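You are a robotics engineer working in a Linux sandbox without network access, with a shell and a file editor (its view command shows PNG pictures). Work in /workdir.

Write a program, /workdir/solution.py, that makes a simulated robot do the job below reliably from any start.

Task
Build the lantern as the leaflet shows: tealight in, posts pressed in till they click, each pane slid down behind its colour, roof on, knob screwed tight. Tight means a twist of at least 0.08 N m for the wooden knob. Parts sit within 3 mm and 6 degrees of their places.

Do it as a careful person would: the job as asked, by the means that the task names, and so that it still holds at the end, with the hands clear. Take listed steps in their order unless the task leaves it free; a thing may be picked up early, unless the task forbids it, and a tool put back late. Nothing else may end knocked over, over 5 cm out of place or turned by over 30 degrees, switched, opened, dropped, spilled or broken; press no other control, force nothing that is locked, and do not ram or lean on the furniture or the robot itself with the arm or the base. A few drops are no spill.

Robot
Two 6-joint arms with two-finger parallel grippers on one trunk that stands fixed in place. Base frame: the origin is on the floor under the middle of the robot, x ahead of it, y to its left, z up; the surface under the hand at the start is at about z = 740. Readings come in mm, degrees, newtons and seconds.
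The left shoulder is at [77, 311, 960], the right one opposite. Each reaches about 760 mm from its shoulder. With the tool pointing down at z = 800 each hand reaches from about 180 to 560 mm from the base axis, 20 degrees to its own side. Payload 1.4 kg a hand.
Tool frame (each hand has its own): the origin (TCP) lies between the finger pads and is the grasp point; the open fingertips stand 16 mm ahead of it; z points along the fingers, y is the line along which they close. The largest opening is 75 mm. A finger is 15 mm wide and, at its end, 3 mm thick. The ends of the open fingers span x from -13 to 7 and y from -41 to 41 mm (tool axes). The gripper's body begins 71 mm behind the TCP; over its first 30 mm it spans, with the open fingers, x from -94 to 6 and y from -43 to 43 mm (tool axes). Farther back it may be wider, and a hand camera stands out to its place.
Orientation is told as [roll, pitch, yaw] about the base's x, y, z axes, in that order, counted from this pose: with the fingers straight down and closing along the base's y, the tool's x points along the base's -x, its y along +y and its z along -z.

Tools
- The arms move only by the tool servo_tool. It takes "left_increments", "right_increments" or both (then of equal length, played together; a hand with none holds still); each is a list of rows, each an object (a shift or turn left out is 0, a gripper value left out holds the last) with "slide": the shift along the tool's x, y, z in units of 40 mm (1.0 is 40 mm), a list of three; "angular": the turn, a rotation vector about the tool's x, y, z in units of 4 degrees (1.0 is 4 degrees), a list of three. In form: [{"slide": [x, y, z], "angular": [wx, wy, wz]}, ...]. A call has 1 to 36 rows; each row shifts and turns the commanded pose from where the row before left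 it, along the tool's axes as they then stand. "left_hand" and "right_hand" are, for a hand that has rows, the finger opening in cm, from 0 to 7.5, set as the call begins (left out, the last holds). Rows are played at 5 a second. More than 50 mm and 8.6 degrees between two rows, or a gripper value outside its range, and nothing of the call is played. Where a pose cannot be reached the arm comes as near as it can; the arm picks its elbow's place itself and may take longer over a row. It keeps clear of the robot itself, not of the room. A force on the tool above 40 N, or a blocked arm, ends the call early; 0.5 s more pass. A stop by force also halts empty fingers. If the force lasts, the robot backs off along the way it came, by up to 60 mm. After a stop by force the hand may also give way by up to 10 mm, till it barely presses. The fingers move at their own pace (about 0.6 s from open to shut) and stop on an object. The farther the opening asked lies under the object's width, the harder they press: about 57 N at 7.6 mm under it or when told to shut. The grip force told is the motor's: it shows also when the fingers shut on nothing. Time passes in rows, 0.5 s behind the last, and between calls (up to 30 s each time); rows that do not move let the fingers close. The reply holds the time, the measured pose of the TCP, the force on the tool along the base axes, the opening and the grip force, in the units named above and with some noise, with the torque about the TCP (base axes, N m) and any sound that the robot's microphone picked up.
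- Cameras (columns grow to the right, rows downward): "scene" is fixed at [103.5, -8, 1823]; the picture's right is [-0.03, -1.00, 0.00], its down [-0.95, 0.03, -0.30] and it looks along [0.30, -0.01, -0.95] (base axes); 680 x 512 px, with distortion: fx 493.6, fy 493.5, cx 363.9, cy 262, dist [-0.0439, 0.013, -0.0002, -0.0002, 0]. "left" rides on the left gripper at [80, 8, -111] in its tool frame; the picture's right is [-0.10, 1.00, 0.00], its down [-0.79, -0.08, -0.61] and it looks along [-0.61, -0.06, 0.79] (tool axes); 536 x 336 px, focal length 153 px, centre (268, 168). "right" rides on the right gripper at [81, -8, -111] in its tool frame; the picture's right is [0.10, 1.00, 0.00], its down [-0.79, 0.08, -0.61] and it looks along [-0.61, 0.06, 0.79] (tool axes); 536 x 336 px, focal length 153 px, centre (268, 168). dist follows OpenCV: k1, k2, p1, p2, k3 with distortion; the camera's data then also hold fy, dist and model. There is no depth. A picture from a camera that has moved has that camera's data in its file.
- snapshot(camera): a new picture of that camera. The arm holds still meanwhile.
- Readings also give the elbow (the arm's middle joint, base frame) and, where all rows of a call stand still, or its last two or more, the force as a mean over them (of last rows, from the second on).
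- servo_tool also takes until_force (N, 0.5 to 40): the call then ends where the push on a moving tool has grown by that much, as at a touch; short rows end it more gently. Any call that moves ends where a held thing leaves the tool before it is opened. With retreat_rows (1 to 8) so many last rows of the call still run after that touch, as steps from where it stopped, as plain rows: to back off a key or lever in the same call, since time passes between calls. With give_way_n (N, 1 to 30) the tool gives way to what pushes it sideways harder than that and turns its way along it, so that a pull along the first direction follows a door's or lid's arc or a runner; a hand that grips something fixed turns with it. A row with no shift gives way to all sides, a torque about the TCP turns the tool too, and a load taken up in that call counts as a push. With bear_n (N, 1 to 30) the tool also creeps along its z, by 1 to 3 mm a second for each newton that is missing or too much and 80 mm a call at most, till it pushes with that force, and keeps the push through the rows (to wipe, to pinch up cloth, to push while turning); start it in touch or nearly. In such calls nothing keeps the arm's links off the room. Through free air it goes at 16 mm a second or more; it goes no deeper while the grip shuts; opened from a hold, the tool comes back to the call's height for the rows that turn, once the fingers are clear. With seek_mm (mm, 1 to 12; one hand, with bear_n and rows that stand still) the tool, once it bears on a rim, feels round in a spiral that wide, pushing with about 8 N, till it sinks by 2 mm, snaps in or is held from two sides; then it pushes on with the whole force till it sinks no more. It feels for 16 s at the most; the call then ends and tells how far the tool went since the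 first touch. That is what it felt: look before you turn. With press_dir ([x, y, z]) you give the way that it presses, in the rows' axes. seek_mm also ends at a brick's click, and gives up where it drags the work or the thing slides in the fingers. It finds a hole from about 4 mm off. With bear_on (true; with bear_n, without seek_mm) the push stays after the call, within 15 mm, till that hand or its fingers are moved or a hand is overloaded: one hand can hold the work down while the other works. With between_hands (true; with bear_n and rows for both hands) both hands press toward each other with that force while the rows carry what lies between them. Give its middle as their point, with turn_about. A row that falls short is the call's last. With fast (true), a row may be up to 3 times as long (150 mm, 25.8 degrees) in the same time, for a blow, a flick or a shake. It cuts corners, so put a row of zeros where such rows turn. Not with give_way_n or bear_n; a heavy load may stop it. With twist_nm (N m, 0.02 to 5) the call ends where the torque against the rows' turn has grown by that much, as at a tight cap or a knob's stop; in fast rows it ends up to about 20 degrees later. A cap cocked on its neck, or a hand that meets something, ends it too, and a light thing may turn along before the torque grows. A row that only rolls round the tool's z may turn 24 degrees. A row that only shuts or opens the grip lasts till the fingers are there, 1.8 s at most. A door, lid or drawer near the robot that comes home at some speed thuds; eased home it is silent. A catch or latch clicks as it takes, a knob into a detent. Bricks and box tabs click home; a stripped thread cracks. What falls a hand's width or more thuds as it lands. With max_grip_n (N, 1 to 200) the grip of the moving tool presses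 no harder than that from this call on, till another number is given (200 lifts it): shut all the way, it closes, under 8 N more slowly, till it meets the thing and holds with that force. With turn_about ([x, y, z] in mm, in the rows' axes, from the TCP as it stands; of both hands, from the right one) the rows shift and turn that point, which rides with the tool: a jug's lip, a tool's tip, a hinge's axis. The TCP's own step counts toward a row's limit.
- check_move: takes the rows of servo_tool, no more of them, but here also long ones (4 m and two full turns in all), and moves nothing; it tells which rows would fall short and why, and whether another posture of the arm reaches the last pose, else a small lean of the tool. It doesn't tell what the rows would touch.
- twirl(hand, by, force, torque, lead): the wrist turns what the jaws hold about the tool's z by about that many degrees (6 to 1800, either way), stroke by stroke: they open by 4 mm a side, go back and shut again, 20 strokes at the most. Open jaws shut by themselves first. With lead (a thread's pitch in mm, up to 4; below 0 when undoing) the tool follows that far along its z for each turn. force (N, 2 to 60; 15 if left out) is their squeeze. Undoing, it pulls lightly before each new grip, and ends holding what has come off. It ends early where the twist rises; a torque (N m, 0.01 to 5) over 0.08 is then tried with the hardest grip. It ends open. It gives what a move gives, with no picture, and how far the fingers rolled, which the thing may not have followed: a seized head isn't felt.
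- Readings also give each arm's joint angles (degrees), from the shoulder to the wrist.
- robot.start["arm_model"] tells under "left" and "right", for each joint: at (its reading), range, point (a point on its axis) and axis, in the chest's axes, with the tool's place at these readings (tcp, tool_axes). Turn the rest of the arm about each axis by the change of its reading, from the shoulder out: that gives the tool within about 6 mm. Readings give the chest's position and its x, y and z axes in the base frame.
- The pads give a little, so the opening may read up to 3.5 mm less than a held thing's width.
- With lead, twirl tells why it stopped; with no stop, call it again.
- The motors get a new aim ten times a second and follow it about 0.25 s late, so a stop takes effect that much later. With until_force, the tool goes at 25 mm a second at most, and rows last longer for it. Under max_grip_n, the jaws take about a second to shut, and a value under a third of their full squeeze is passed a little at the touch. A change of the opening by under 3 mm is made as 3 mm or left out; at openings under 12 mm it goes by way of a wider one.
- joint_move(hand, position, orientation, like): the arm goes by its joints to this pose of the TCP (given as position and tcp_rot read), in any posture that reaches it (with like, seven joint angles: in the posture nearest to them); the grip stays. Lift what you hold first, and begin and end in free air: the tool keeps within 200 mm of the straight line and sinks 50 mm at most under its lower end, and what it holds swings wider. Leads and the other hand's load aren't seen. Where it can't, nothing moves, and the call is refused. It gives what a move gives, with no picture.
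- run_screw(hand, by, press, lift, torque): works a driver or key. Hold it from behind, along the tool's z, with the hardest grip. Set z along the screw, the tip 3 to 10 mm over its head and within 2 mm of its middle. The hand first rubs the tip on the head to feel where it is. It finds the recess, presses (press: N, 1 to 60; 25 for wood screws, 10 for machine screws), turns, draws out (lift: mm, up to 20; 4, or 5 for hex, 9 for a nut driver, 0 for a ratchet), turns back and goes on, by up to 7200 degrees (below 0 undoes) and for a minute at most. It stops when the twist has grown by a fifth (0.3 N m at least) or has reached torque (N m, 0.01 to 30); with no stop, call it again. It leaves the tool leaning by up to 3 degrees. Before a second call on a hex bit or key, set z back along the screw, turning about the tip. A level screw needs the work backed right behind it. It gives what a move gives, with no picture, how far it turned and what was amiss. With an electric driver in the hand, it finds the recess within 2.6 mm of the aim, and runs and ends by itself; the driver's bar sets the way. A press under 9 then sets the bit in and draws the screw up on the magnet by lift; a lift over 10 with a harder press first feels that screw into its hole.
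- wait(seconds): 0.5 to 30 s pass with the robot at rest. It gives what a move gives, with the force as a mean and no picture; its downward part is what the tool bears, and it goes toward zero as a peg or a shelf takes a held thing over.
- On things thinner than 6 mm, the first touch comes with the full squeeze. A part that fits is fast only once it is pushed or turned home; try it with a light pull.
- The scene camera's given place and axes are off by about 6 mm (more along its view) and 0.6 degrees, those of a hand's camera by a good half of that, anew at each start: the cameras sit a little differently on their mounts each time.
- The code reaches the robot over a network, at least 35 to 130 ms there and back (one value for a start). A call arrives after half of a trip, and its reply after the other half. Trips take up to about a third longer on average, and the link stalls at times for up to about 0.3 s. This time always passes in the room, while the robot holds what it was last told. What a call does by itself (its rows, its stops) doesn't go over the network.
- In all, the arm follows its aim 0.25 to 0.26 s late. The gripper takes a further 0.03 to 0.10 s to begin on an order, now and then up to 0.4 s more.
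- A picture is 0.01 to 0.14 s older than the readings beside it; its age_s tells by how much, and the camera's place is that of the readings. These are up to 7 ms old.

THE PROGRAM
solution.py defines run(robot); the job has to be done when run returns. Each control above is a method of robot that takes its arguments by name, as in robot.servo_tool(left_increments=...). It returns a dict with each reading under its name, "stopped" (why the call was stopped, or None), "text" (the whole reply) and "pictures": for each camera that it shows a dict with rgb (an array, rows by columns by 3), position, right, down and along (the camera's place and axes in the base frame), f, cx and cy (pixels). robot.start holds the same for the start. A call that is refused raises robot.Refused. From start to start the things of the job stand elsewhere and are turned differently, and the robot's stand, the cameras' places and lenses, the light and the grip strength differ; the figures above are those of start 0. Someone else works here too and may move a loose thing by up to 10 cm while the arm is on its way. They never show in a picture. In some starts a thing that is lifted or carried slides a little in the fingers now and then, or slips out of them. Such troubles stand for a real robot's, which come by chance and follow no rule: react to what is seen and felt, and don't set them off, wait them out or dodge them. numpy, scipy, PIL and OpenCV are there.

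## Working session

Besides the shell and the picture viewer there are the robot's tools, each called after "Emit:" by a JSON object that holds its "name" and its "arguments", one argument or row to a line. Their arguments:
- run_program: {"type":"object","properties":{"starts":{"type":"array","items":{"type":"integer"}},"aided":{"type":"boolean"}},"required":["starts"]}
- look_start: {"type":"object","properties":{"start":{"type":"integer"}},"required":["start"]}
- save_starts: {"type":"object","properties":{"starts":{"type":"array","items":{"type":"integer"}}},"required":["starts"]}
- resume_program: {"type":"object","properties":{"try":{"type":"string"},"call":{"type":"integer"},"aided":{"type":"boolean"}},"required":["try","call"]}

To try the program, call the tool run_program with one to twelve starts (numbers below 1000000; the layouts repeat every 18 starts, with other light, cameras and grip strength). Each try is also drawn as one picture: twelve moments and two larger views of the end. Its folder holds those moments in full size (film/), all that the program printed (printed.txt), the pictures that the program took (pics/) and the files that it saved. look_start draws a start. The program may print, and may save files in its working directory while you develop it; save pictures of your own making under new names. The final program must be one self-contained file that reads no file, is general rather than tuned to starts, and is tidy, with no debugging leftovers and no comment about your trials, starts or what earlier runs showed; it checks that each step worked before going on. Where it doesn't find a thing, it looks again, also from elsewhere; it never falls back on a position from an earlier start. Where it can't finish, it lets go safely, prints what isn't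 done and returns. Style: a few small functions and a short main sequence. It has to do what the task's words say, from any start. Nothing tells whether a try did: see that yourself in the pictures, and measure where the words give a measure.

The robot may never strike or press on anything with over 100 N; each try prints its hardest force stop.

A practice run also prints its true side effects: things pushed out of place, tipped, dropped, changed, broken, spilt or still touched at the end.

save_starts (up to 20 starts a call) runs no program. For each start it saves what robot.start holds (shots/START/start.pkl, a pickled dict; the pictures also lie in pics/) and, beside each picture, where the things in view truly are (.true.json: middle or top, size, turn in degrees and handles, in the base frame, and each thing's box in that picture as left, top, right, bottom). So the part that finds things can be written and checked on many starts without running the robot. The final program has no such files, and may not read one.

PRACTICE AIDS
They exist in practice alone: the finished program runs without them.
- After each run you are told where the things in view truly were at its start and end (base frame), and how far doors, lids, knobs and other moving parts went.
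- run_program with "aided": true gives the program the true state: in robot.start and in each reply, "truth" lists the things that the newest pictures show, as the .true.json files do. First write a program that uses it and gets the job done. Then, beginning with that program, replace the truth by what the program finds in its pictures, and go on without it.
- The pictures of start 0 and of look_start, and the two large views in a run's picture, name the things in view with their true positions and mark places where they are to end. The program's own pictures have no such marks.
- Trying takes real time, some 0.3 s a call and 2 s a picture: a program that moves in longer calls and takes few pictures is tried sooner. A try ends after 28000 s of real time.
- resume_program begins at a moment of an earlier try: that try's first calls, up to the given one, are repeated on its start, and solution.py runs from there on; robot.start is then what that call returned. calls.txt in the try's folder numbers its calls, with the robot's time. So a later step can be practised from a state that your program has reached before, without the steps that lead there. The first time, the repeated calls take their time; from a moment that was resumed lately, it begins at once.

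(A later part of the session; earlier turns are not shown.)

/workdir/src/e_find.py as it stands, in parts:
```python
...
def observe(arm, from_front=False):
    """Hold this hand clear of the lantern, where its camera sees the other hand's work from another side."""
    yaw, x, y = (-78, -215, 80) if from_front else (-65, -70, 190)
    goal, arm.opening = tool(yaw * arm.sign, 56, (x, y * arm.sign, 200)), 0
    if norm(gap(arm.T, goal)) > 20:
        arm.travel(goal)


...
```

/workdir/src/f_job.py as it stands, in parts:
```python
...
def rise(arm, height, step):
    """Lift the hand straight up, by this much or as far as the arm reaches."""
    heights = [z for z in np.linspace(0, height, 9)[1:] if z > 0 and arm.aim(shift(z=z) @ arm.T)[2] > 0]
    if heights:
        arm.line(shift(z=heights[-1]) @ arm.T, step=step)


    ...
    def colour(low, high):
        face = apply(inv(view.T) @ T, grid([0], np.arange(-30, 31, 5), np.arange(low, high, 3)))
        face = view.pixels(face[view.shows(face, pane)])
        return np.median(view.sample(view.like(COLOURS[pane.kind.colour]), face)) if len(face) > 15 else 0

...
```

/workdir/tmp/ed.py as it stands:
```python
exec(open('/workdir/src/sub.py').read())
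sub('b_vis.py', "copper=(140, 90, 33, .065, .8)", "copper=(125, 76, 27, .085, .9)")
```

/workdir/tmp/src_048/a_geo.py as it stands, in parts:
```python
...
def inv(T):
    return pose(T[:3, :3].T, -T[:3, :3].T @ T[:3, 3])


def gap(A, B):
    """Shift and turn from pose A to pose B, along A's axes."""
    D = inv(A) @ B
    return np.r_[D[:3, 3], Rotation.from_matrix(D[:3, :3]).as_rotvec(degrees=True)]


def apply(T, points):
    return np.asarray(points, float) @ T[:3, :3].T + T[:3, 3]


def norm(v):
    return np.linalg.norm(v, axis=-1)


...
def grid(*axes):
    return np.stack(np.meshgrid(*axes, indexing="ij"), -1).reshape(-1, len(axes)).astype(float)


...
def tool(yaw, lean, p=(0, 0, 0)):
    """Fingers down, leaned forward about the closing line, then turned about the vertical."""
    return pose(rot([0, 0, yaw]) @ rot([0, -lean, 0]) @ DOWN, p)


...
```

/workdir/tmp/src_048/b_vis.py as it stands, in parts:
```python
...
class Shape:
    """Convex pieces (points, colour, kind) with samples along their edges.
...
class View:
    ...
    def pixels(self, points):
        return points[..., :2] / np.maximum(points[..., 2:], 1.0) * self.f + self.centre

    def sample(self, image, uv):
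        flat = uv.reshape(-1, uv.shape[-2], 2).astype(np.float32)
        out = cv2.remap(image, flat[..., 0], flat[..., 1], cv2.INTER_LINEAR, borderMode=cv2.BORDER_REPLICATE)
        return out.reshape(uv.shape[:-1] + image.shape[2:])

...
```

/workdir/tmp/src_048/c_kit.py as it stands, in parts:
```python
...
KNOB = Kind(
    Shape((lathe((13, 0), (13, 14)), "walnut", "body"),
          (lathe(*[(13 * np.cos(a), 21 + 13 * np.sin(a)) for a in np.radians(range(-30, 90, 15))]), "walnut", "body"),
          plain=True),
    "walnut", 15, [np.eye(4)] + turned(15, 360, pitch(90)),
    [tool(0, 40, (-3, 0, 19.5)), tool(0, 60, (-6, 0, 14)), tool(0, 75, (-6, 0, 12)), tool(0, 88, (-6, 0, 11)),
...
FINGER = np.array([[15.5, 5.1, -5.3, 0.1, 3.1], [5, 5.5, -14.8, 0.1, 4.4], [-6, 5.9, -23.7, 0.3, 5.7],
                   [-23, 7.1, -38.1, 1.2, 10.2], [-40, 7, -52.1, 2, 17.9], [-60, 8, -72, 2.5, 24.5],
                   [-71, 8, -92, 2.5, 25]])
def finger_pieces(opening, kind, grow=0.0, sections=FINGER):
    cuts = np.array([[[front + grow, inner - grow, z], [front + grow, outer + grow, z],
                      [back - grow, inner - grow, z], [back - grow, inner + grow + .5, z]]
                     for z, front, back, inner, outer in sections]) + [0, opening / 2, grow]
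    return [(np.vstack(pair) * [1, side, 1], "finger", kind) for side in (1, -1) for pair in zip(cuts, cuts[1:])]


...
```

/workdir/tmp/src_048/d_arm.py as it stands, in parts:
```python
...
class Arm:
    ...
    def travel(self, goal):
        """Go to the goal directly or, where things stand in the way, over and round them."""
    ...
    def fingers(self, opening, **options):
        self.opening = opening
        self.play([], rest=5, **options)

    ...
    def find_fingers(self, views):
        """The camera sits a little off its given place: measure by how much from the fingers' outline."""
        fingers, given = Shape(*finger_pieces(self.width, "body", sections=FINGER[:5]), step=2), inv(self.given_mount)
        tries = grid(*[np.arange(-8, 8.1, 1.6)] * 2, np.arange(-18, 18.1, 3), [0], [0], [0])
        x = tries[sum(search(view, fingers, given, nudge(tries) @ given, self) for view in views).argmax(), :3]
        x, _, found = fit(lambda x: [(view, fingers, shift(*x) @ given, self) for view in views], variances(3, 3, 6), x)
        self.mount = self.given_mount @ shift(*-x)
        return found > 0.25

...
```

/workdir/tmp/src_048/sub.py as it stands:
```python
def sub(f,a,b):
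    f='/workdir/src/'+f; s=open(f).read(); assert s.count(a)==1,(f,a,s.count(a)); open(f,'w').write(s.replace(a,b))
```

```bash
cd /workdir/src; cat f_job.py
```

```text
# ------------------------------------------------------------------ handling

TOUCH = 5.5         # the arm's lag when a part rests on something with a few newtons
STROKE = 100        # degrees that the knob is turned between two grips
IN_PADS = np.array([1, 0, 1, 0, 1, 0])      # flat pads leave a part free to slide in x and z and to swivel about y


def stance(part, T):
    """The pose in which the fingers take a part that is seen at pose T."""
    if part.is_pane and T[2, 2] > 0.99 and T[2, 3] < BOARD_TOP / 2:     # loose in its rack: handier tipped to the robot
        return shift(*T[:3, 3]) @ pitch(-1) @ spin(np.degrees(np.arctan2(T[1, 0], T[0, 0])))
    if part.kind is POST and abs(T[2, 2]) < 0.3:                        # lying: flat on one face
        middle, roll = apply(T, part.shape.middle), np.degrees(np.arctan2(T[2, 1], T[2, 0]))
        return shift(z=max(ground(middle) + 8 - middle[2], 0)) @ T @ spin((roll + 45) % 90 - 45)
    return T


def taking(part):
    """The tool's poses that it takes to pick the part up, as a function of the one for the grip."""
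    return lambda G: [G, shift(z=part.kind.lift) @ G]


def entry(part, target):
    """How high above the target the part first meets it: a pane's rack is much lower than the posts."""
    return part.kind.entry if target[2, 3] > BOARD_TOP / 2 else min(part.kind.entry, 17)


def placing(part, target):
    """The tool's poses that it takes to put the part at the target, as a function of the last one."""
    strokes = [target @ spin(-STROKE) @ inv(target)] if part.kind is KNOB and target[2, 3] > 100 else []
    moves = [shift(z=max(entry(part, target) + 20, part.kind.lift)), np.eye(4), *strokes]
    return lambda G: [move @ G for move in moves]


def best_turn(arm, part, T, grip, goals):
    """Of the part's like-looking turns about its axis at pose T, the handiest for this grip: (effort, turned pose)."""
    choices = T @ turned(part.kind.symmetry, 360)
    efforts = [arm.effort(goals(G), part.kind.opening, part) if G[2, 2] < 0.1 else np.inf for G in choices @ grip]
    return min(efforts), choices[int(np.argmin(efforts))]


def plan(arm, part, source, target):
    """The handiest way to take a part from one pose to another: (effort, grip, the two poses as turned for it)."""
    best = (np.inf, None, None, None)
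    for rank, grip in enumerate(part.kind.grips):
        take, taken = best_turn(arm, part, stance(part, source), grip, taking(part))
        taken = source @ inv(stance(part, source)) @ taken
        if take + rank / 3 < best[0]:
            place, placed = best_turn(arm, part, target, grip, placing(part, target))
            best = min(best, (take + place + rank / 3, grip, taken, placed), key=first)
        if best[0] - rank / 3 < (1.8 if part.is_pane else 4.5):
            break
    return best


def check_hold(arm, part):
    """The fingers' opening tells whether they have the part."""
    if abs(arm.width - part.kind.width) > max(1.5, part.kind.width / 7):
        part.put(part.T)
        raise Trouble(f"the {part.name} is not in the fingers")


def watch(arm, part):
    """See how a part sits in the fingers now; over the lantern, with both cameras."""
    views = [eye.look() for eye in ([arm, arm.other] if norm(part.T[:2, 3]) < 100 else [arm])]
    check_hold(arm, part)
    for view in views:
        follow_base(view, arm.bench.base)
    if part.kind is TEALIGHT:       # its wax hardly shows against the yellow bar
        side = arm.bench.base.T @ next(p.home for p in arm.bench.parts if p.kind is PANES["yellow"])
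        for view in views:
            view.mask(apply(side, box([BAR - SOCKET, 0, 0], [26, 68, 1])))
    if all(edge_on(view.T, part) for view in views):
        return
    T = arm.T @ nudge(gap(np.eye(4), part.local @ part.grip) * IN_PADS) @ inv(part.grip)
    swivel = 12 if len(views) > 1 else 3    # the hand's own camera can hardly tell it
    found, T, _ = recheck(views, part, T, variances(1, .3, 1, .3, 1, .3), variances(8, .3, 8, .3, swivel, .3), arm.T)
    if found > SURE:
        part.put(T, arm)


def grasp(arm, part, grip):
    """Close in on a part, making sure on the way that it is still there, and grip it."""
    arm.opening, part.source, part.grip = part.kind.opening, stance(part, part.T), grip
    arm.travel(shift(z=part.kind.lift) @ part.source @ grip)
    for back in (part.kind.lift - 18, 0, None):
        if not confirm(arm.look(), part) or norm(gap(part.source, part.T)[:3]) > 18:
            raise Trouble(f"the {part.name} is not where it was")
        goal = stance(part, part.T) @ grip
        if back is not None:
            arm.line(shift(z=back) @ goal, step=12)
    arm.settle(goal)
    arm.fingers(0, max_grip_n=part.kind.squeeze)
    part.carrier, part.local = arm, inv(grip @ nudge(gap(goal, arm.T) * IN_PADS))
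    check_hold(arm, part)


def pick(arm, part, grip):
    """Grip a part, lift it out and see how it sits in the fingers."""
    grasp(arm, part, grip)
    arm.line(shift(z=part.kind.lift) @ arm.T, step=8)
    watch(arm, part)


def sink(arm, part, target, limit=TOUCH):
    """Lower a held part on to the target until it skids off or the arm lags by the limit. Did it get there?"""
    depth = entry(part, target)
    near = min(depth / 2, 3.2) if depth < 50 else 40    # a pane that binds deep in its grooves slides home once let go
    for _ in range(40):
        error = gap(arm.T, target @ inv(part.local))
        x, y, z = arm.T[:3, :3] @ error[:3]
        skids = arm.lag > TOUCH and norm(part.T[:2, 3] - target[:2, 3]) > 12
        if arm.lag > limit or skids or z > (-near if part.kind is POST else 8):
            break
        step = min(-z - 4, 25) if 8 < -z < depth - 8 else 3.5
        sideways, most = (arm.command - arm.reading)[:2, 3], 6 + max(arm.lag, 0) / 2
        x, y = np.clip(sideways + 0.7 * np.array([x, y]), -most, most) - sideways
        arm.play([shift(x, y, -step) @ arm.command @ nudge(error * [0, 0, 0, .7, .7, .7])], step=max(step / 4, 1.8))
    return -z < near and not skids


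def press(arm, post, target):
    """Push a post straight down, ever harder, until it clicks."""
    arm.clicked = False
    for more in [1.2] * 3 + [2.4] * 10:
        error = gap(arm.T, target @ inv(post.local))
        x, y, z = arm.T[:3, :3] @ error[:3]
        if arm.clicked or np.hypot(x, y) > 10 or z > 12:
            break
        trim = shift(0.7 * x, 0.7 * y) @ arm.command @ nudge(error * [0, 0, 0, .7, .7, .7])
        arm.play([trim @ nudge(arm.lead([0, 0, -more]))], step=3)
    arm.ease()
    return arm.clicked


def wiggle(arm, knob, target):
    """Bear down in ever wider circles, so that a knob that stands on the stud's tip drops over it."""
    circles = [spin(a) @ shift(4 + a / 300) @ spin(-a) for a in range(0, 1050, 30)]
    arm.play([move @ arm.command for move in [*circles, np.eye(4)]], step=9)
    return knob.T[2, 3] - target[2, 3] < 1.5


def lower(arm, part, place, seat=None):
    """Set a held part into its place (a function, as the base may give way), feeling round for it if need be."""
    def above(height):
        return shift(z=depth + height) @ offset @ place() @ inv(part.local)

    depth, offset = entry(part, place()), np.eye(4)
    arm.travel(above(max(20, 36 - depth)))
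    for k in range(8):
        watch(arm, part)
        offset = spin(137.5 * k) @ shift(1.2 * k ** 0.5) @ spin(-137.5 * k)
        if arm.effort([above(7), above(-depth)], arm.width, part, slack=3) == np.inf:
            raise Trouble(f"the {part.name} sits askew in the fingers")
        arm.line(above(7), step=6)
        free = arm.lag
        if free > 2 * TOUCH:        # it bears on something already: it has slid down in the fingers
            part.put(shift(z=-7 - free) @ part.T, arm)
            arm.line(above(20), step=6)
            continue
        watch(arm, part)
        arm.settle(above(6))
        entered = sink(arm, part, offset @ place(), TOUCH + max(free / 2, -0.5))
        arm.bench.base.spread += variances(1, 1, 1)
        if entered and (not seat or seat(arm, part, offset @ place())):
            return
        rise(arm, max(above(10)[2, 3] - arm.T[2, 3], 8), step=6)
    raise Trouble(f"the {part.name} does not go into its place")


def rise(arm, height, step):
    """Lift the hand straight up, by this much or as far as the arm reaches."""
    heights = [z for z in np.linspace(0, height, 9)[1:] if z > 0 and arm.aim(shift(z=z) @ arm.T)[2] > 0]
    if heights:
        arm.line(shift(z=heights[-1]) @ arm.T, step=step)


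def let_go(arm):
    """Stop pushing, open the fingers and lift them clear."""
    arm.ease()
    if part := arm.load:
        arm.fingers(part.kind.opening)
        part.put(part.T)
    rise(arm, part.kind.lift if part else KNOB.lift, step=12)


def free_places(arm, part):
    """The poses in which the part could lie on a free stretch of the board or in front of it, spot by spot."""
    others = [p for p in arm.bench.known() if p is not part]
    for x, y in ((-55, 200), (-55, 330), (-170, 200), (-170, 90), (-30, 120)):
        poses = [resting(part, attitude, np.array([x, y * arm.sign, 0])) for attitude in part.kind.rests[::2]]
        yield [T for T in poses if all(clearance(part.shape, shift(z=15) @ T, p.shape, p.T) > 12 for p in others)]


def put_back(arm, part):
    """Get rid of a held part without dropping it: where it came from, or else on the board."""
    rise(arm, min(part.kind.entry + 10, 120 - part.T[2, 3]), step=8)
    for poses in [[part.source], *free_places(arm, part)]:
        ways = [best_turn(arm, part, T, inv(part.local), placing(part, T)) for T in poses]
        effort, placed = min(ways, key=first, default=(np.inf, None))
        if effort < np.inf and arm.load:
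            with suppress(Trouble):
                lower(arm, part, lambda: placed)
                break
    else:
        if arm.load:
            with suppress(Trouble):
                arm.travel(shift(*[-55, 130 * arm.sign, 30] - apply(part.T, part.shape.middle)) @ shift(z=20) @ arm.T)
            sink(arm, part, shift(z=TABLE_TOP - part.T[2, 3]) @ part.T)
    let_go(arm)


def shunt(arm, part):
    """No one grip takes the part home: lay it down where it is handier."""
    home, best = arm.bench.base.T @ part.home, (np.inf, None, None, None)
    source, grips = stance(part, part.T), [*part.kind.grips, *part.kind.spare]
    takes = [(*best_turn(arm, part, source, grip, taking(part)), grip) for grip in grips]
    takes = [take for take in sorted(takes, key=first)[:5] if take[0] < np.inf]
    for poses in free_places(arm, part):
        for T in poses if takes and best[0] > 12 else []:
            later = plan(arm, part, T, home)[0]
            for effort, taken, grip in takes:
                if effort + later + 1 < best[0]:
                    place, placed = best_turn(arm, part, T, grip, placing(part, T))
                    best = min(best, (effort + place + later, grip, taken, placed), key=first)
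    _, grip, taken, placed = best
    if grip is None:
        raise Trouble(f"no grip takes the {part.name} to its place")
    part.put(taken)
    pick(arm, part, grip)
    lower(arm, part, lambda: placed)
    let_go(arm)


def screw(arm, knob):
    """Turn the knob clockwise stroke by stroke, following it down, until the twist stops two strokes running."""
    base, stops, grip = arm.bench.base, 0, inv(knob.local)
    yaw, top = gap(base.T, knob.T)[5], min(knob.T[2, 3] + 2, 147.5)

    def about_stud(height, turn):
        return base.T @ shift(z=height) @ spin(yaw + turn) @ grip

    for k in range(36):
        height = max(top - STROKE / 360 * 1.2 * k, 141.5)
        arm.line(*[about_stud(height - 2.5, -a) for a in np.linspace(0, STROKE, 15)[1:]], twist_nm=0.15)
        stops = stops + 1 if arm.reply["stopped"] else 0
        knob.put(base.T @ shift(z=height), base)
        if stops:
            arm.ease()
        arm.fingers(40)
        base.spread += variances(.5, .5, .5)
        if stops >= 2 or k % 3 == 0:
            arm.look()
        if stops >= 2:
            return
        turn = gap(about_stud(0, 0) @ inv(grip), arm.T @ inv(grip))[5]
        if k == 0:
            grip = tool(0, 45, (-3, 0, 19))
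        arm.line(*[about_stud(height + 1, a) for a in np.linspace(turn, 0, 14)[1:]], turn=8.5)
        if k % 3 == 0:
            arm.look()
        arm.settle(about_stud(height + 1, 0), 0.9)
        arm.fingers(0, max_grip_n=KNOB.squeeze)
        if abs(arm.width - KNOB.width) > 3:
            raise Trouble("the knob is not on its stud")
    raise Trouble("the knob does not get tight")


def fills(view, pane, T):
    """Does the pane's colour fill its face at this pose and end at its top? Between the posts its edges are hidden."""
    def colour(low, high):
        face = apply(inv(view.T) @ T, grid([0], np.arange(-30, 31, 5), np.arange(low, high, 3)))
        face = view.pixels(face[view.shows(face, pane)])
        return np.median(view.sample(view.like(COLOURS[pane.kind.colour]), face)) if len(face) > 15 else 0

    return colour(8, 95) > max(0.25, 2 * colour(104, 116))


def at_home(arm, part):
    """Do the cameras show the part in its place? For a post, the click has told already."""
    views, base = [arm.look(), arm.other.look()], arm.bench.base
    T = home = base.T @ part.home
    done = part.kind is POST or part.is_pane and any(fills(view, part, home) for view in views)
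    if not done:
        turn = 0.5 if part.kind is KNOB else 4      # the stud keeps the knob upright
        found, T, _ = match(views, part, home, variances(3, 3, 3, turn, turn, turn))
        off = gap(home @ shift(*part.shape.middle), T @ shift(*part.shape.middle))
        off = np.array([norm(off[:2]) / 3.5, off[2] / 1.6, norm(off[3:5]) / 2.5, off[5] / 5])
        done = found > SURE and np.abs(off).max() < (2 if part.is_pane else 1)
    part.put(home if done else T, base if done else None)
    return done


def install(arm, part):
    """One go at a part: take it, seat it, let go and check it."""
    base = arm.bench.base
    _, grip, taken, placed = plan(arm, part, part.T, base.T @ part.home)
    if grip is None:
        return shunt(arm, part)
    home = inv(base.T) @ placed @ shift(z=7 * (part.kind is KNOB))
    observe(arm.other, from_front=abs((placed @ grip)[0, 1]) > 0.9 and part.kind is not KNOB)
    if part.kind is KNOB:
        arm.other.fingers(75)       # shut, they would hide the knob from their camera
    if part.kind is KNOB and norm(part.T[:3, 3] - placed[:3, 3]) < 9:       # on its thread already: never lift it
        part.put(shift(z=part.T[2, 3] - placed[2, 3]) @ placed)
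        grasp(arm, part, grip)
    else:
        part.put(taken)
        pick(arm, part, grip)
        lower(arm, part, lambda: base.T @ home, press if part.kind is POST else wiggle if part.kind is KNOB else None)
    if part.kind is KNOB:
        screw(arm, part)
    let_go(arm)
    if not at_home(arm, part):
        raise Trouble(f"the {part.name} does not sit in its place")


def recover(arm, part):
    """Before another go: empty the hand and look for the part anew."""
    if arm.load:
        arm.fingers(0)
        with suppress(Trouble):
            check_hold(arm, part)
    if arm.load:
        put_back(arm, part)
    else:
        let_go(arm)
    for other in arm.bench.parts[-2:]:      # a fallen post is easily mistaken for the roof or the knob: find them first
        if part.kind is POST and other.local is None:
            with suppress(Trouble):
                find(arm, other)
    find(arm, part)


def insist(arm, part):
    """Keep at a part until it is in its place. If it has rolled over to the other arm's side, that arm takes over."""
    for attempt in range(7):
        try:
            if attempt:
                recover(arm, part)
            elif part.kind in (TEALIGHT, ROOF, KNOB):
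                find(arm, part)
            arm = arm if on_side(arm, part.T[:3, 3]) else arm.other
            observe(arm.other)
            install(arm, part)
            if part.carrier is arm.bench.base:
                return
        except Trouble as trouble:
            print(f"{trouble}; trying again")
    raise Trouble(f"the {part.name} could not be fitted")


def build(bench):
    """The leaflet's steps in their order; of the panes, the handiest goes first."""
    left, right = bench.left, bench.right
    tealight, *others, roof, knob = bench.parts
    for arm, parts in ((right, [tealight]), (left, others[:4]), (right, others[4:]), (left, [roof, knob])):
        parts = [part for part in parts if part.carrier is not bench.base]
        while parts:
            observe(arm.other)
            if parts[0].is_pane:
                parts.sort(key=lambda pane: plan(arm, pane, pane.T, bench.base.T @ pane.home)[0])
            insist(arm, parts.pop(0))


def withdraw(bench):
    """Lay down whatever is still held and take both hands clear."""
    for arm in (bench.left, bench.right):
        with suppress(Trouble):
            if arm.load:
                put_back(arm, arm.load)
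            observe(arm)


def run(robot):
    bench = Bench(robot)
    try:
        survey(bench)
        build(bench)
        print("The lantern is built.")
    except Trouble as trouble:
        missing = [part.name for part in bench.parts if part.carrier is not bench.base] or ["everything"]
        print(f"Stopped, as {trouble}. Not fitted: {', '.join(missing)}.")
    if bench.parts:
        withdraw(bench)
```

```bash
cd /workdir/src; cat z_dev.py mk.sh sub.py; cat odd.py; cat ../tmp/cal2.py
```

```text
# ------------------------------------------------------------------ development aids
import pickle, time, sys, traceback
np.set_printoptions(precision=1, suppress=True, linewidth=220)
CALLS = []
LOG, STATE = [], dict(n=0, bench=None, cpu=time.process_time(), wall=time.time())
class Counted:
    def __init__(self, robot):
        self.robot, self.start, self.Refused = robot, robot.start, robot.Refused
        STATE["truth"] = robot.start.get("truth")
    def __getattr__(self, name):
        f = getattr(self.robot, name)
        def call(**kw):
            STATE["n"] += 1
            if STATE.get("t", 0) > 1600: raise RuntimeError("too long")
            r = f(**kw)
            if "t" in r: STATE["t"] = r["t"]
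            if r.get("truth"): STATE["truth"] = r["truth"]
            s = [l for l in r["text"].split("\n") if "heard" in l or "out of reach" in l]
            if s or r.get("stopped"): say("   !!", r.get("stopped") or "", s)
            return r
        return call
def say(*a):
    print("[%d %.0fs]" % (STATE["n"], STATE.get("t", 0)), *a)
def short(T):
    return None if T is None else gap(np.eye(4), T)
def wrap(owner, name, after=None, before=None):
    f = owner[name] if isinstance(owner, dict) else getattr(owner, name)
    def g(*a, **k):
        if before: before(*a, **k)
        r = f(*a, **k)
        if after: after(r, *a, **k)
        return r
    owner.__setitem__(name, g) if isinstance(owner, dict) else setattr(owner, name, g)
G = globals()
def _snap(view, arm):
    view.index = len(LOG)
    LOG.append(dict(side=arm.side, rgb=view.rgb.clip(0, 255).astype(np.uint8), read=view.read, T=view.read, n=STATE["n"], marks=[], f=view.f, truth=STATE.get("truth"),
                    width=arm.width, q=arm.q, reading=arm.reading, gain=np.median(arm.gains or [1], axis=0)))
wrap(Arm, "snapshot", _snap)
def _preloc(arm, view): STATE["before"] = arm.T
def _loc(view, arm, _):
    LOG[view.index].update(T=view.T, found=view.found, tool=arm.T, mount=arm.mount, frame=arm.bench.frame, blockers=[(getattr(o, "name", None) or o.side, getattr(o, "width", None), T) for o, s, T in view.blockers])
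    say("    look", arm.side[0], view.index, "%.2f" % view.found, "jump", gap(STATE["before"], arm.T), "base", short(arm.bench.base.T)[[0, 1, 5]])
wrap(Arm, "locate", _loc, _preloc)
def _match(r, views, part, T, spread, frame=None):
    caller = sys._getframe(2).f_code.co_name
    for v in views: LOG[v.index]["marks"].append(dict(name=part.name, T0=T, T=r[1], found=r[0], caller=caller, spread=spread, frame=frame))
    fr = shift(*apply(T, part.shape.middle)) if frame is None else frame
    if part.name == "base": say("     base?", "%.2f" % r[0], short(r[1])[[0, 1, 5]])
    if caller == "at_home": say("    ", caller, part.name, [v.index for v in views], "%.2f ()" % r[0], "moved", short(inv(fr) @ r[1] @ inv(T) @ fr), true_of(part, r[1]))
def true_of(part, T):
    truth = STATE.get("truth") or []
    if "base0" not in STATE:
        for t in truth:
            if t["name"] == "lantern board": STATE["base0"] = np.array([*t["centre"][:2], 769.])
            if t["name"] == "blue glass pane" and "base0" not in STATE and t["centre"][2] < 800: STATE["base0"] = np.array(t["centre"]) - [57, -160, 29]
    mid = apply(T, part.shape.middle)
    c = [(norm(np.array(t["centre"]) - STATE["base0"] - mid), k) for k, t in enumerate(truth) if part.name.split()[0] in t["name"] and "centre" in t and "base0" in STATE]
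    if not c: return ""
    t = truth[min(c)[1]]
    return "| est %s true %s tilt %s" % (mid, np.array(t["centre"]) - STATE["base0"], t["tilt"])
wrap(G, "match", _match)
def _recheck(r, views, part, T, spread, wide, frame=None):
    fr = shift(*apply(T, part.shape.middle)) if frame is None else frame
    say("    ", sys._getframe(2).f_code.co_name, part.name, [v.index for v in views], "%.2f" % r[0], "(%.2f %.2f)" % tuple(m["found"] for m in LOG[views[0].index]["marks"][-2:]), "moved", short(inv(fr) @ r[1] @ inv(T) @ fr), true_of(part, r[1]))
wrap(G, "recheck", _recheck)
wrap(G, "spot", lambda r, view, part, likely, least: say("   spot", part.name, view.index, r, short(part.local), np.array([m["found"] for m in LOG[view.index]["marks"]]) * 100))
wrap(Arm, "find_fingers", lambda r, arm, views: say("fingers", arm.side, r, gap(arm.given_mount, arm.mount)[:3]))
def _yl(T):
    z, y = T[:3, 2], T[:3, 1]
    return "yaw %.0f lean %.0f" % (np.degrees(np.arctan2(-y[0], y[1])), np.degrees(np.arctan2(z[0] * y[1] - z[1] * y[0], -z[2])))
wrap(Arm, "scout", lambda r, arm, stops: r[-1].max() > .1 and say("    swing lack %.2f" % r[-1].max(), len(stops), r[2][r[-1].argmax()][:3, 3]))
wrap(G, "plan", lambda r, arm, part, s, t: sys._getframe(2).f_code.co_name != "install" or say("  plan", part.name, "%.1f" % r[0], "" if r[1] is None else _yl(r[2] @ r[1]) + " -> " + _yl(r[3] @ r[1]), "cpu %.0f" % (time.process_time() - STATE["cpu"])))
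wrap(Arm, "swing", lambda r, arm, q: say("    swing", arm.side[0], arm.T[:3, 3], _yl(arm.T), "lag", (arm.reading - arm.command)[:3, 3]))
wrap(Arm, "fingers", lambda r, arm, o, **k: say("    fingers", arm.side[0], o, "->", arm.width, arm.reply[arm.side + "_grip_force"]))
wrap(Arm, "settle", lambda r, arm, goal, *a: say("    settled", arm.T[:3, 3] - goal[:3, 3], gap(goal, arm.T)[3:], "lag", (arm.reading - arm.command)[:3, 3]))
def _play(r, arm, *a, **k):
    f = sys._getframe(2)
    CALLS.append(dict(n=STATE["n"], side=arm.side, by=f.f_code.co_name, command=arm.command, reading=arm.reading, q=arm.q, J=arm.kin.forward(arm.q)[1], T=arm.T,
                      force=arm.reply[arm.side + "_wrist_force"], torque=arm.reply[arm.side + "_wrist_torque"]))
    if f.f_code.co_name in ("sink", "press"):
        part, target = f.f_locals.get("part") or f.f_locals["post"], f.f_locals["target"]
        say("     ", f.f_code.co_name, part.T[:3, 3] - target[:3, 3], short(part.T @ inv(target))[3:], "lag", (arm.reading - arm.command)[:3, 3], "limit %.1f" % f.f_locals.get("limit", 0), "F", np.array(arm.reply[arm.side + "_wrist_force"]), gap(arm.command, arm.reading)[3:], true_of(part, part.T)[-38:] if part.kind is POST else "")
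    if "twist_nm" in k:
        say("      stroke", arm.T[:3, 3], _yl(arm.T), "lag", (arm.reading - arm.command)[:3, 3], "M", arm.reply[arm.side + "_wrist_torque"], arm.width)
wrap(Arm, "play", _play)
def checkpoint(name):
    class P(pickle.Pickler):
        def persistent_id(self, o):
            if isinstance(o, Counted): return "robot"
            if isinstance(o, type) and o.__name__ in G and o.__module__ == Part.__module__ and o.__name__ not in ("Rotation", "ConvexHull"): return o.__name__
            return NAMED.get(id(o))
    P(open(f"cp_{name}.pkl", "wb")).dump((STATE["n"], STATE["bench"]))
NAMED = {id(eval(e)): e for k in ["TEALIGHT", "POST", "ROOF", "KNOB"] + ["PANES['%s']" % c for c in PANE_COLOURS] for e in (k, k + ".shape")}
def restore(robot, path):
    class U(pickle.Unpickler):
        def persistent_load(self, k): return robot if k == "robot" else eval(k, G)
    STATE["n"], bench = U(open(path, "rb")).load()
    for arm in bench.left, bench.right:
        arm.clicked = False; arm.kin.range[2, 0] = 20; arm.kin.easy = arm.kin.range + [12, -12]
    bench.board.shape, bench.base.shape = BOARD, base_shape(["yellow", "green", "red", "blue"])
    return bench
def _begin(arm, part, *a):
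    STATE["bench"] = arm.bench
    k = arm.bench.parts.index(part)
    say("=====", part.name, k); checkpoint(STATE["n"])
wrap(G, "insist", None, _begin)
_run = run
def run(robot):
    robot = Counted(robot)
    if RESUME:
        G["survey"], real = lambda b: None, Bench
        restored = restore(robot, RESUME)
        G["Bench"] = type("Bench", (real,), dict(__new__=lambda c, r: restored))
    try:
        _run(robot)
    except Exception:
        print(traceback.format_exc())
    finally:
        say("END cpu %.0f wall %.0f" % (time.process_time() - STATE["cpu"], time.time() - STATE["wall"]), "\n" + " " * 1800)
        pickle.dump(LOG, open("log.pkl", "wb"))
        pickle.dump(CALLS, open("calls.pkl", "wb"))
#!/bin/bash
# mk.sh [checkpoint path] [experiment file] : development build;  mk.sh final : clean build
cd /workdir/src
if [ "$1" = final ]; then cat [a-g]_*.py > ../solution.py
else (cat [a-g]_*.py z_dev.py; echo "RESUME = '$1'"; [ -n "$2" ] && cat $2) > ../solution.py; fi
python -c "import ast;ast.parse(open('/workdir/solution.py').read())" && wc -l ../solution.py
def sub(f,a,b):
    f='/workdir/src/'+f; s=open(f).read(); assert s.count(a)==1,(f,a,s.count(a)); open(f,'w').write(s.replace(a,b))
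"""odd.py RUN... : lines where an estimate moved a lot, was far from the truth or scored low"""
import sys, glob, re, numpy as np
V=lambda s: np.array(s.split(),float)
for r in sys.argv[1:]:
  for f in sorted(glob.glob('/workdir/runs/%s*/printed.txt'%r)):
    print('==',f.split('/')[-2]); n=0
    for l in open(f):
        m=re.search(r'\] (\d\.\d\d) \(.*moved \[(.*?)\]( \| est \[(.*?)\] true \[(.*?)\] tilt (\d+))?',l); show=False
        if m:
            mv=V(m[2]); show=np.abs(mv[:3]).max()>3 or np.abs(mv[3:]).max()>4 or float(m[1])<.45
            if m[3]:
                d=V(m[4])-V(m[5]); show|=np.abs(d).max()>3.6 and np.abs(d).max()<30
        m=re.search(r'look . \d+ (\d\.\d\d) jump',l)
        if m: show=float(m[1])<.45
        show|=bool(re.search('again|Stopped|Traceback|Error|!!',l)) and not re.search('snap|torque grew',l)
        if show and n<int(__import__('os').environ.get('N',14)): print(re.sub(' +',' ',l.strip())[:170]); n+=1
import sys,re
ARGS=sys.argv[1:]
sys.argv=['x']
exec(open('/workdir/src/lv.py').read())
D=pickle.load(open('/workdir/tmp/cal2.pkl','rb'))
@lru_cache(None)
def fshape(w,plain): return Shape(*finger_pieces(w, "body", sections=FINGER[:5]), step=2, plain=plain)
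def calib(c,pics,plain=True,adapt=True):
    given=inv(c['mount']); terms=[]
    for rgb,w in pics:
        pic=dict(rgb=rgb,f=c['f'],cx=268,cy=168,right=[1,0,0],down=[0,1,0],along=[0,0,1],position=[0,0,0])
        v=View(pic); sh=fshape(round(w,1),plain)
        if adapt:
            inside=apply(given,grid([-20,-10,0],[-w/2-4,w/2+4],[-35,-25]))
            v=View(pic,COLOURS['finger'][:3]/np.median(v.sample(v.rgb,v.pixels(inside)),0))
        terms.append((v,sh))
    tries = grid(*[np.arange(-8, 8.1, 1.6)] * 2, np.arange(-18, 18.1, 3), [0], [0], [0])
    x = tries[sum(search(v, sh, given, nudge(tries) @ given, None) for v,sh in terms).argmax(), :3]
    x, S, found = fit(lambda x: [(v, sh, shift(*x) @ given, None) for v,sh in terms], variances(3, 3, 6), x)
    return np.r_[-x,found]
R=[]
for s in sorted(D)[::int(ARGS[0])]:
    for side,c in D[s].items():
        if not c['shut'] or not c['mid']: continue
        r=[calib(c,c['first']+c['shut']+c['mid']+c['wide']), calib(c,c['first'],False,False), calib(c,c['first']), calib(c,c['first'][:2]+c['shut'][:1]), calib(c,c['first'][:2]+c['mid'][:1]), calib(c,c['wide']+c['mid'])]
        R.append(r)
        print(s,side,r[0][:3],'%.2f'%r[0][3],*[a[:3]-r[0][:3] for a in r[1:]])
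R=np.array(R); E=R[:,1:,:3]-R[:,:1,:3]
print('mean\n',E.mean(0),'\nstd\n',E.std(0),'\nmax\n',np.abs(E).max(0), R[:,0,:3].mean(0), R[:,0,:3].std(0), R[:,:,3].min(0)*100)
```

```bash
cd /workdir/src; cp -r /workdir/src /workdir/tmp/src_056; cat ../tmp/cal.py; cat > /tmp/e.py <<'EOF'
exec(open('/workdir/src/sub.py').read())
sub('d_arm.py', '''        fingers, given = Shape(*finger_pieces(self.width, "body", sections=FINGER[:5]), step=2), inv(self.given_mount)
''', '''        fingers = Shape(*finger_pieces(self.width, "body", sections=FINGER[:5]), step=2, plain=True)
        given, y = inv(self.given_mount), self.width / 2 + 4
        inside = apply(given, grid([-20, -10, 0], [-y, y], [-35, -25]))     # their colour, as this camera shows it
        fingers.colour[:, :3] = np.median(np.vstack([view.sample(view.rgb, view.pixels(inside)) for view in views]), 0)
''')
sub('d_arm.py', 'return found > 0.25', 'return found > 0.45')
sub('e_find.py', '''    goal, arm.opening = tool(yaw * arm.sign, 56, (x, y * arm.sign, 200)), 0
    if norm(gap(arm.T, goal)) > 20:
        arm.travel(goal)
''', '''    goal = tool(yaw * arm.sign, 56, (x, y * arm.sign, 200))
    if norm(gap(arm.T, goal)) > 20:
        arm.travel(goal)
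        arm.fingers(0)
''')
sub('f_job.py', '''    rise(arm, part.kind.lift if part else KNOB.lift, step=12)
''', '''    rise(arm, (part.kind if part else KNOB).lift + SAG, step=12)
''')
sub('f_job.py', '''STROKE = 100 ''', '''SAG = 10.0          # the arm may stay this far below its aim
STROKE = 100 ''')
EOF
python /tmp/e.py; grep -n "SAG" *.py; ./mk.sh
```

```text
import sys,re
ARGS=sys.argv[1:]
sys.argv=['x']
exec(open('/workdir/src/lv.py').read())
D=pickle.load(open('/workdir/tmp/cal.pkl','rb'))
def views_of(c,n): return [View(dict(rgb=r,f=c['f'],cx=268,cy=168,right=[1,0,0],down=[0,1,0],along=[0,0,1],position=[0,0,0])) for r in c['rgbs'][:n]]
def calib(c,n,plain,adapt):
    views=views_of(c,n)
    fingers, given = Shape(*finger_pieces(c['width'], "body", sections=FINGER[:5]), step=2, plain=plain), inv(c['mount'])
    if adapt:
        inside=apply(given,grid([-20,-10,0],[-c['width']/2-4,c['width']/2+4],[-35,-25]))
        fingers.colour[:,:3]=np.median(np.vstack([v.sample(v.rgb,v.pixels(inside)) for v in views]),0)
    tries = grid(*[np.arange(-8, 8.1, 1.6)] * 2, np.arange(-18, 18.1, 3), [0], [0], [0])
    x = tries[sum(search(view, fingers, given, nudge(tries) @ given, None) for view in views).argmax(), :3]
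    x, S, found = fit(lambda x: [(view, fingers, shift(*x) @ given, None) for view in views], variances(3, 3, 6), x)
    return -x,found,fingers.colour[0,:3]
if __name__=='__main__' and not ARGS:
    R=[]
    for s in sorted(D):
        for side in D[s]:
            a=calib(D[s][side],3,False,False); b=calib(D[s][side],3,True,True)
            R.append((*a[0],a[1],*b[0],b[1]))
            if norm(a[0]-b[0])>1 or b[1]<0.6: print(s,side,a[0],'%.2f'%a[1],b[0],'%.2f'%b[1],b[2])
    R=np.array(R); print(np.percentile(R[:,3],[0,5,50,100])*100,np.percentile(R[:,7],[0,5,50,100])*100, np.median(R[:,4:7]-R[:,:3],0), R[:,4:7].mean(0), R[:,4:7].std(0))
f_job.py:4:SAG = 10.0          # the arm may stay this far below its aim
f_job.py:185:    rise(arm, (part.kind if part else KNOB).lift + SAG, step=12)
1526 ../solution.py
```

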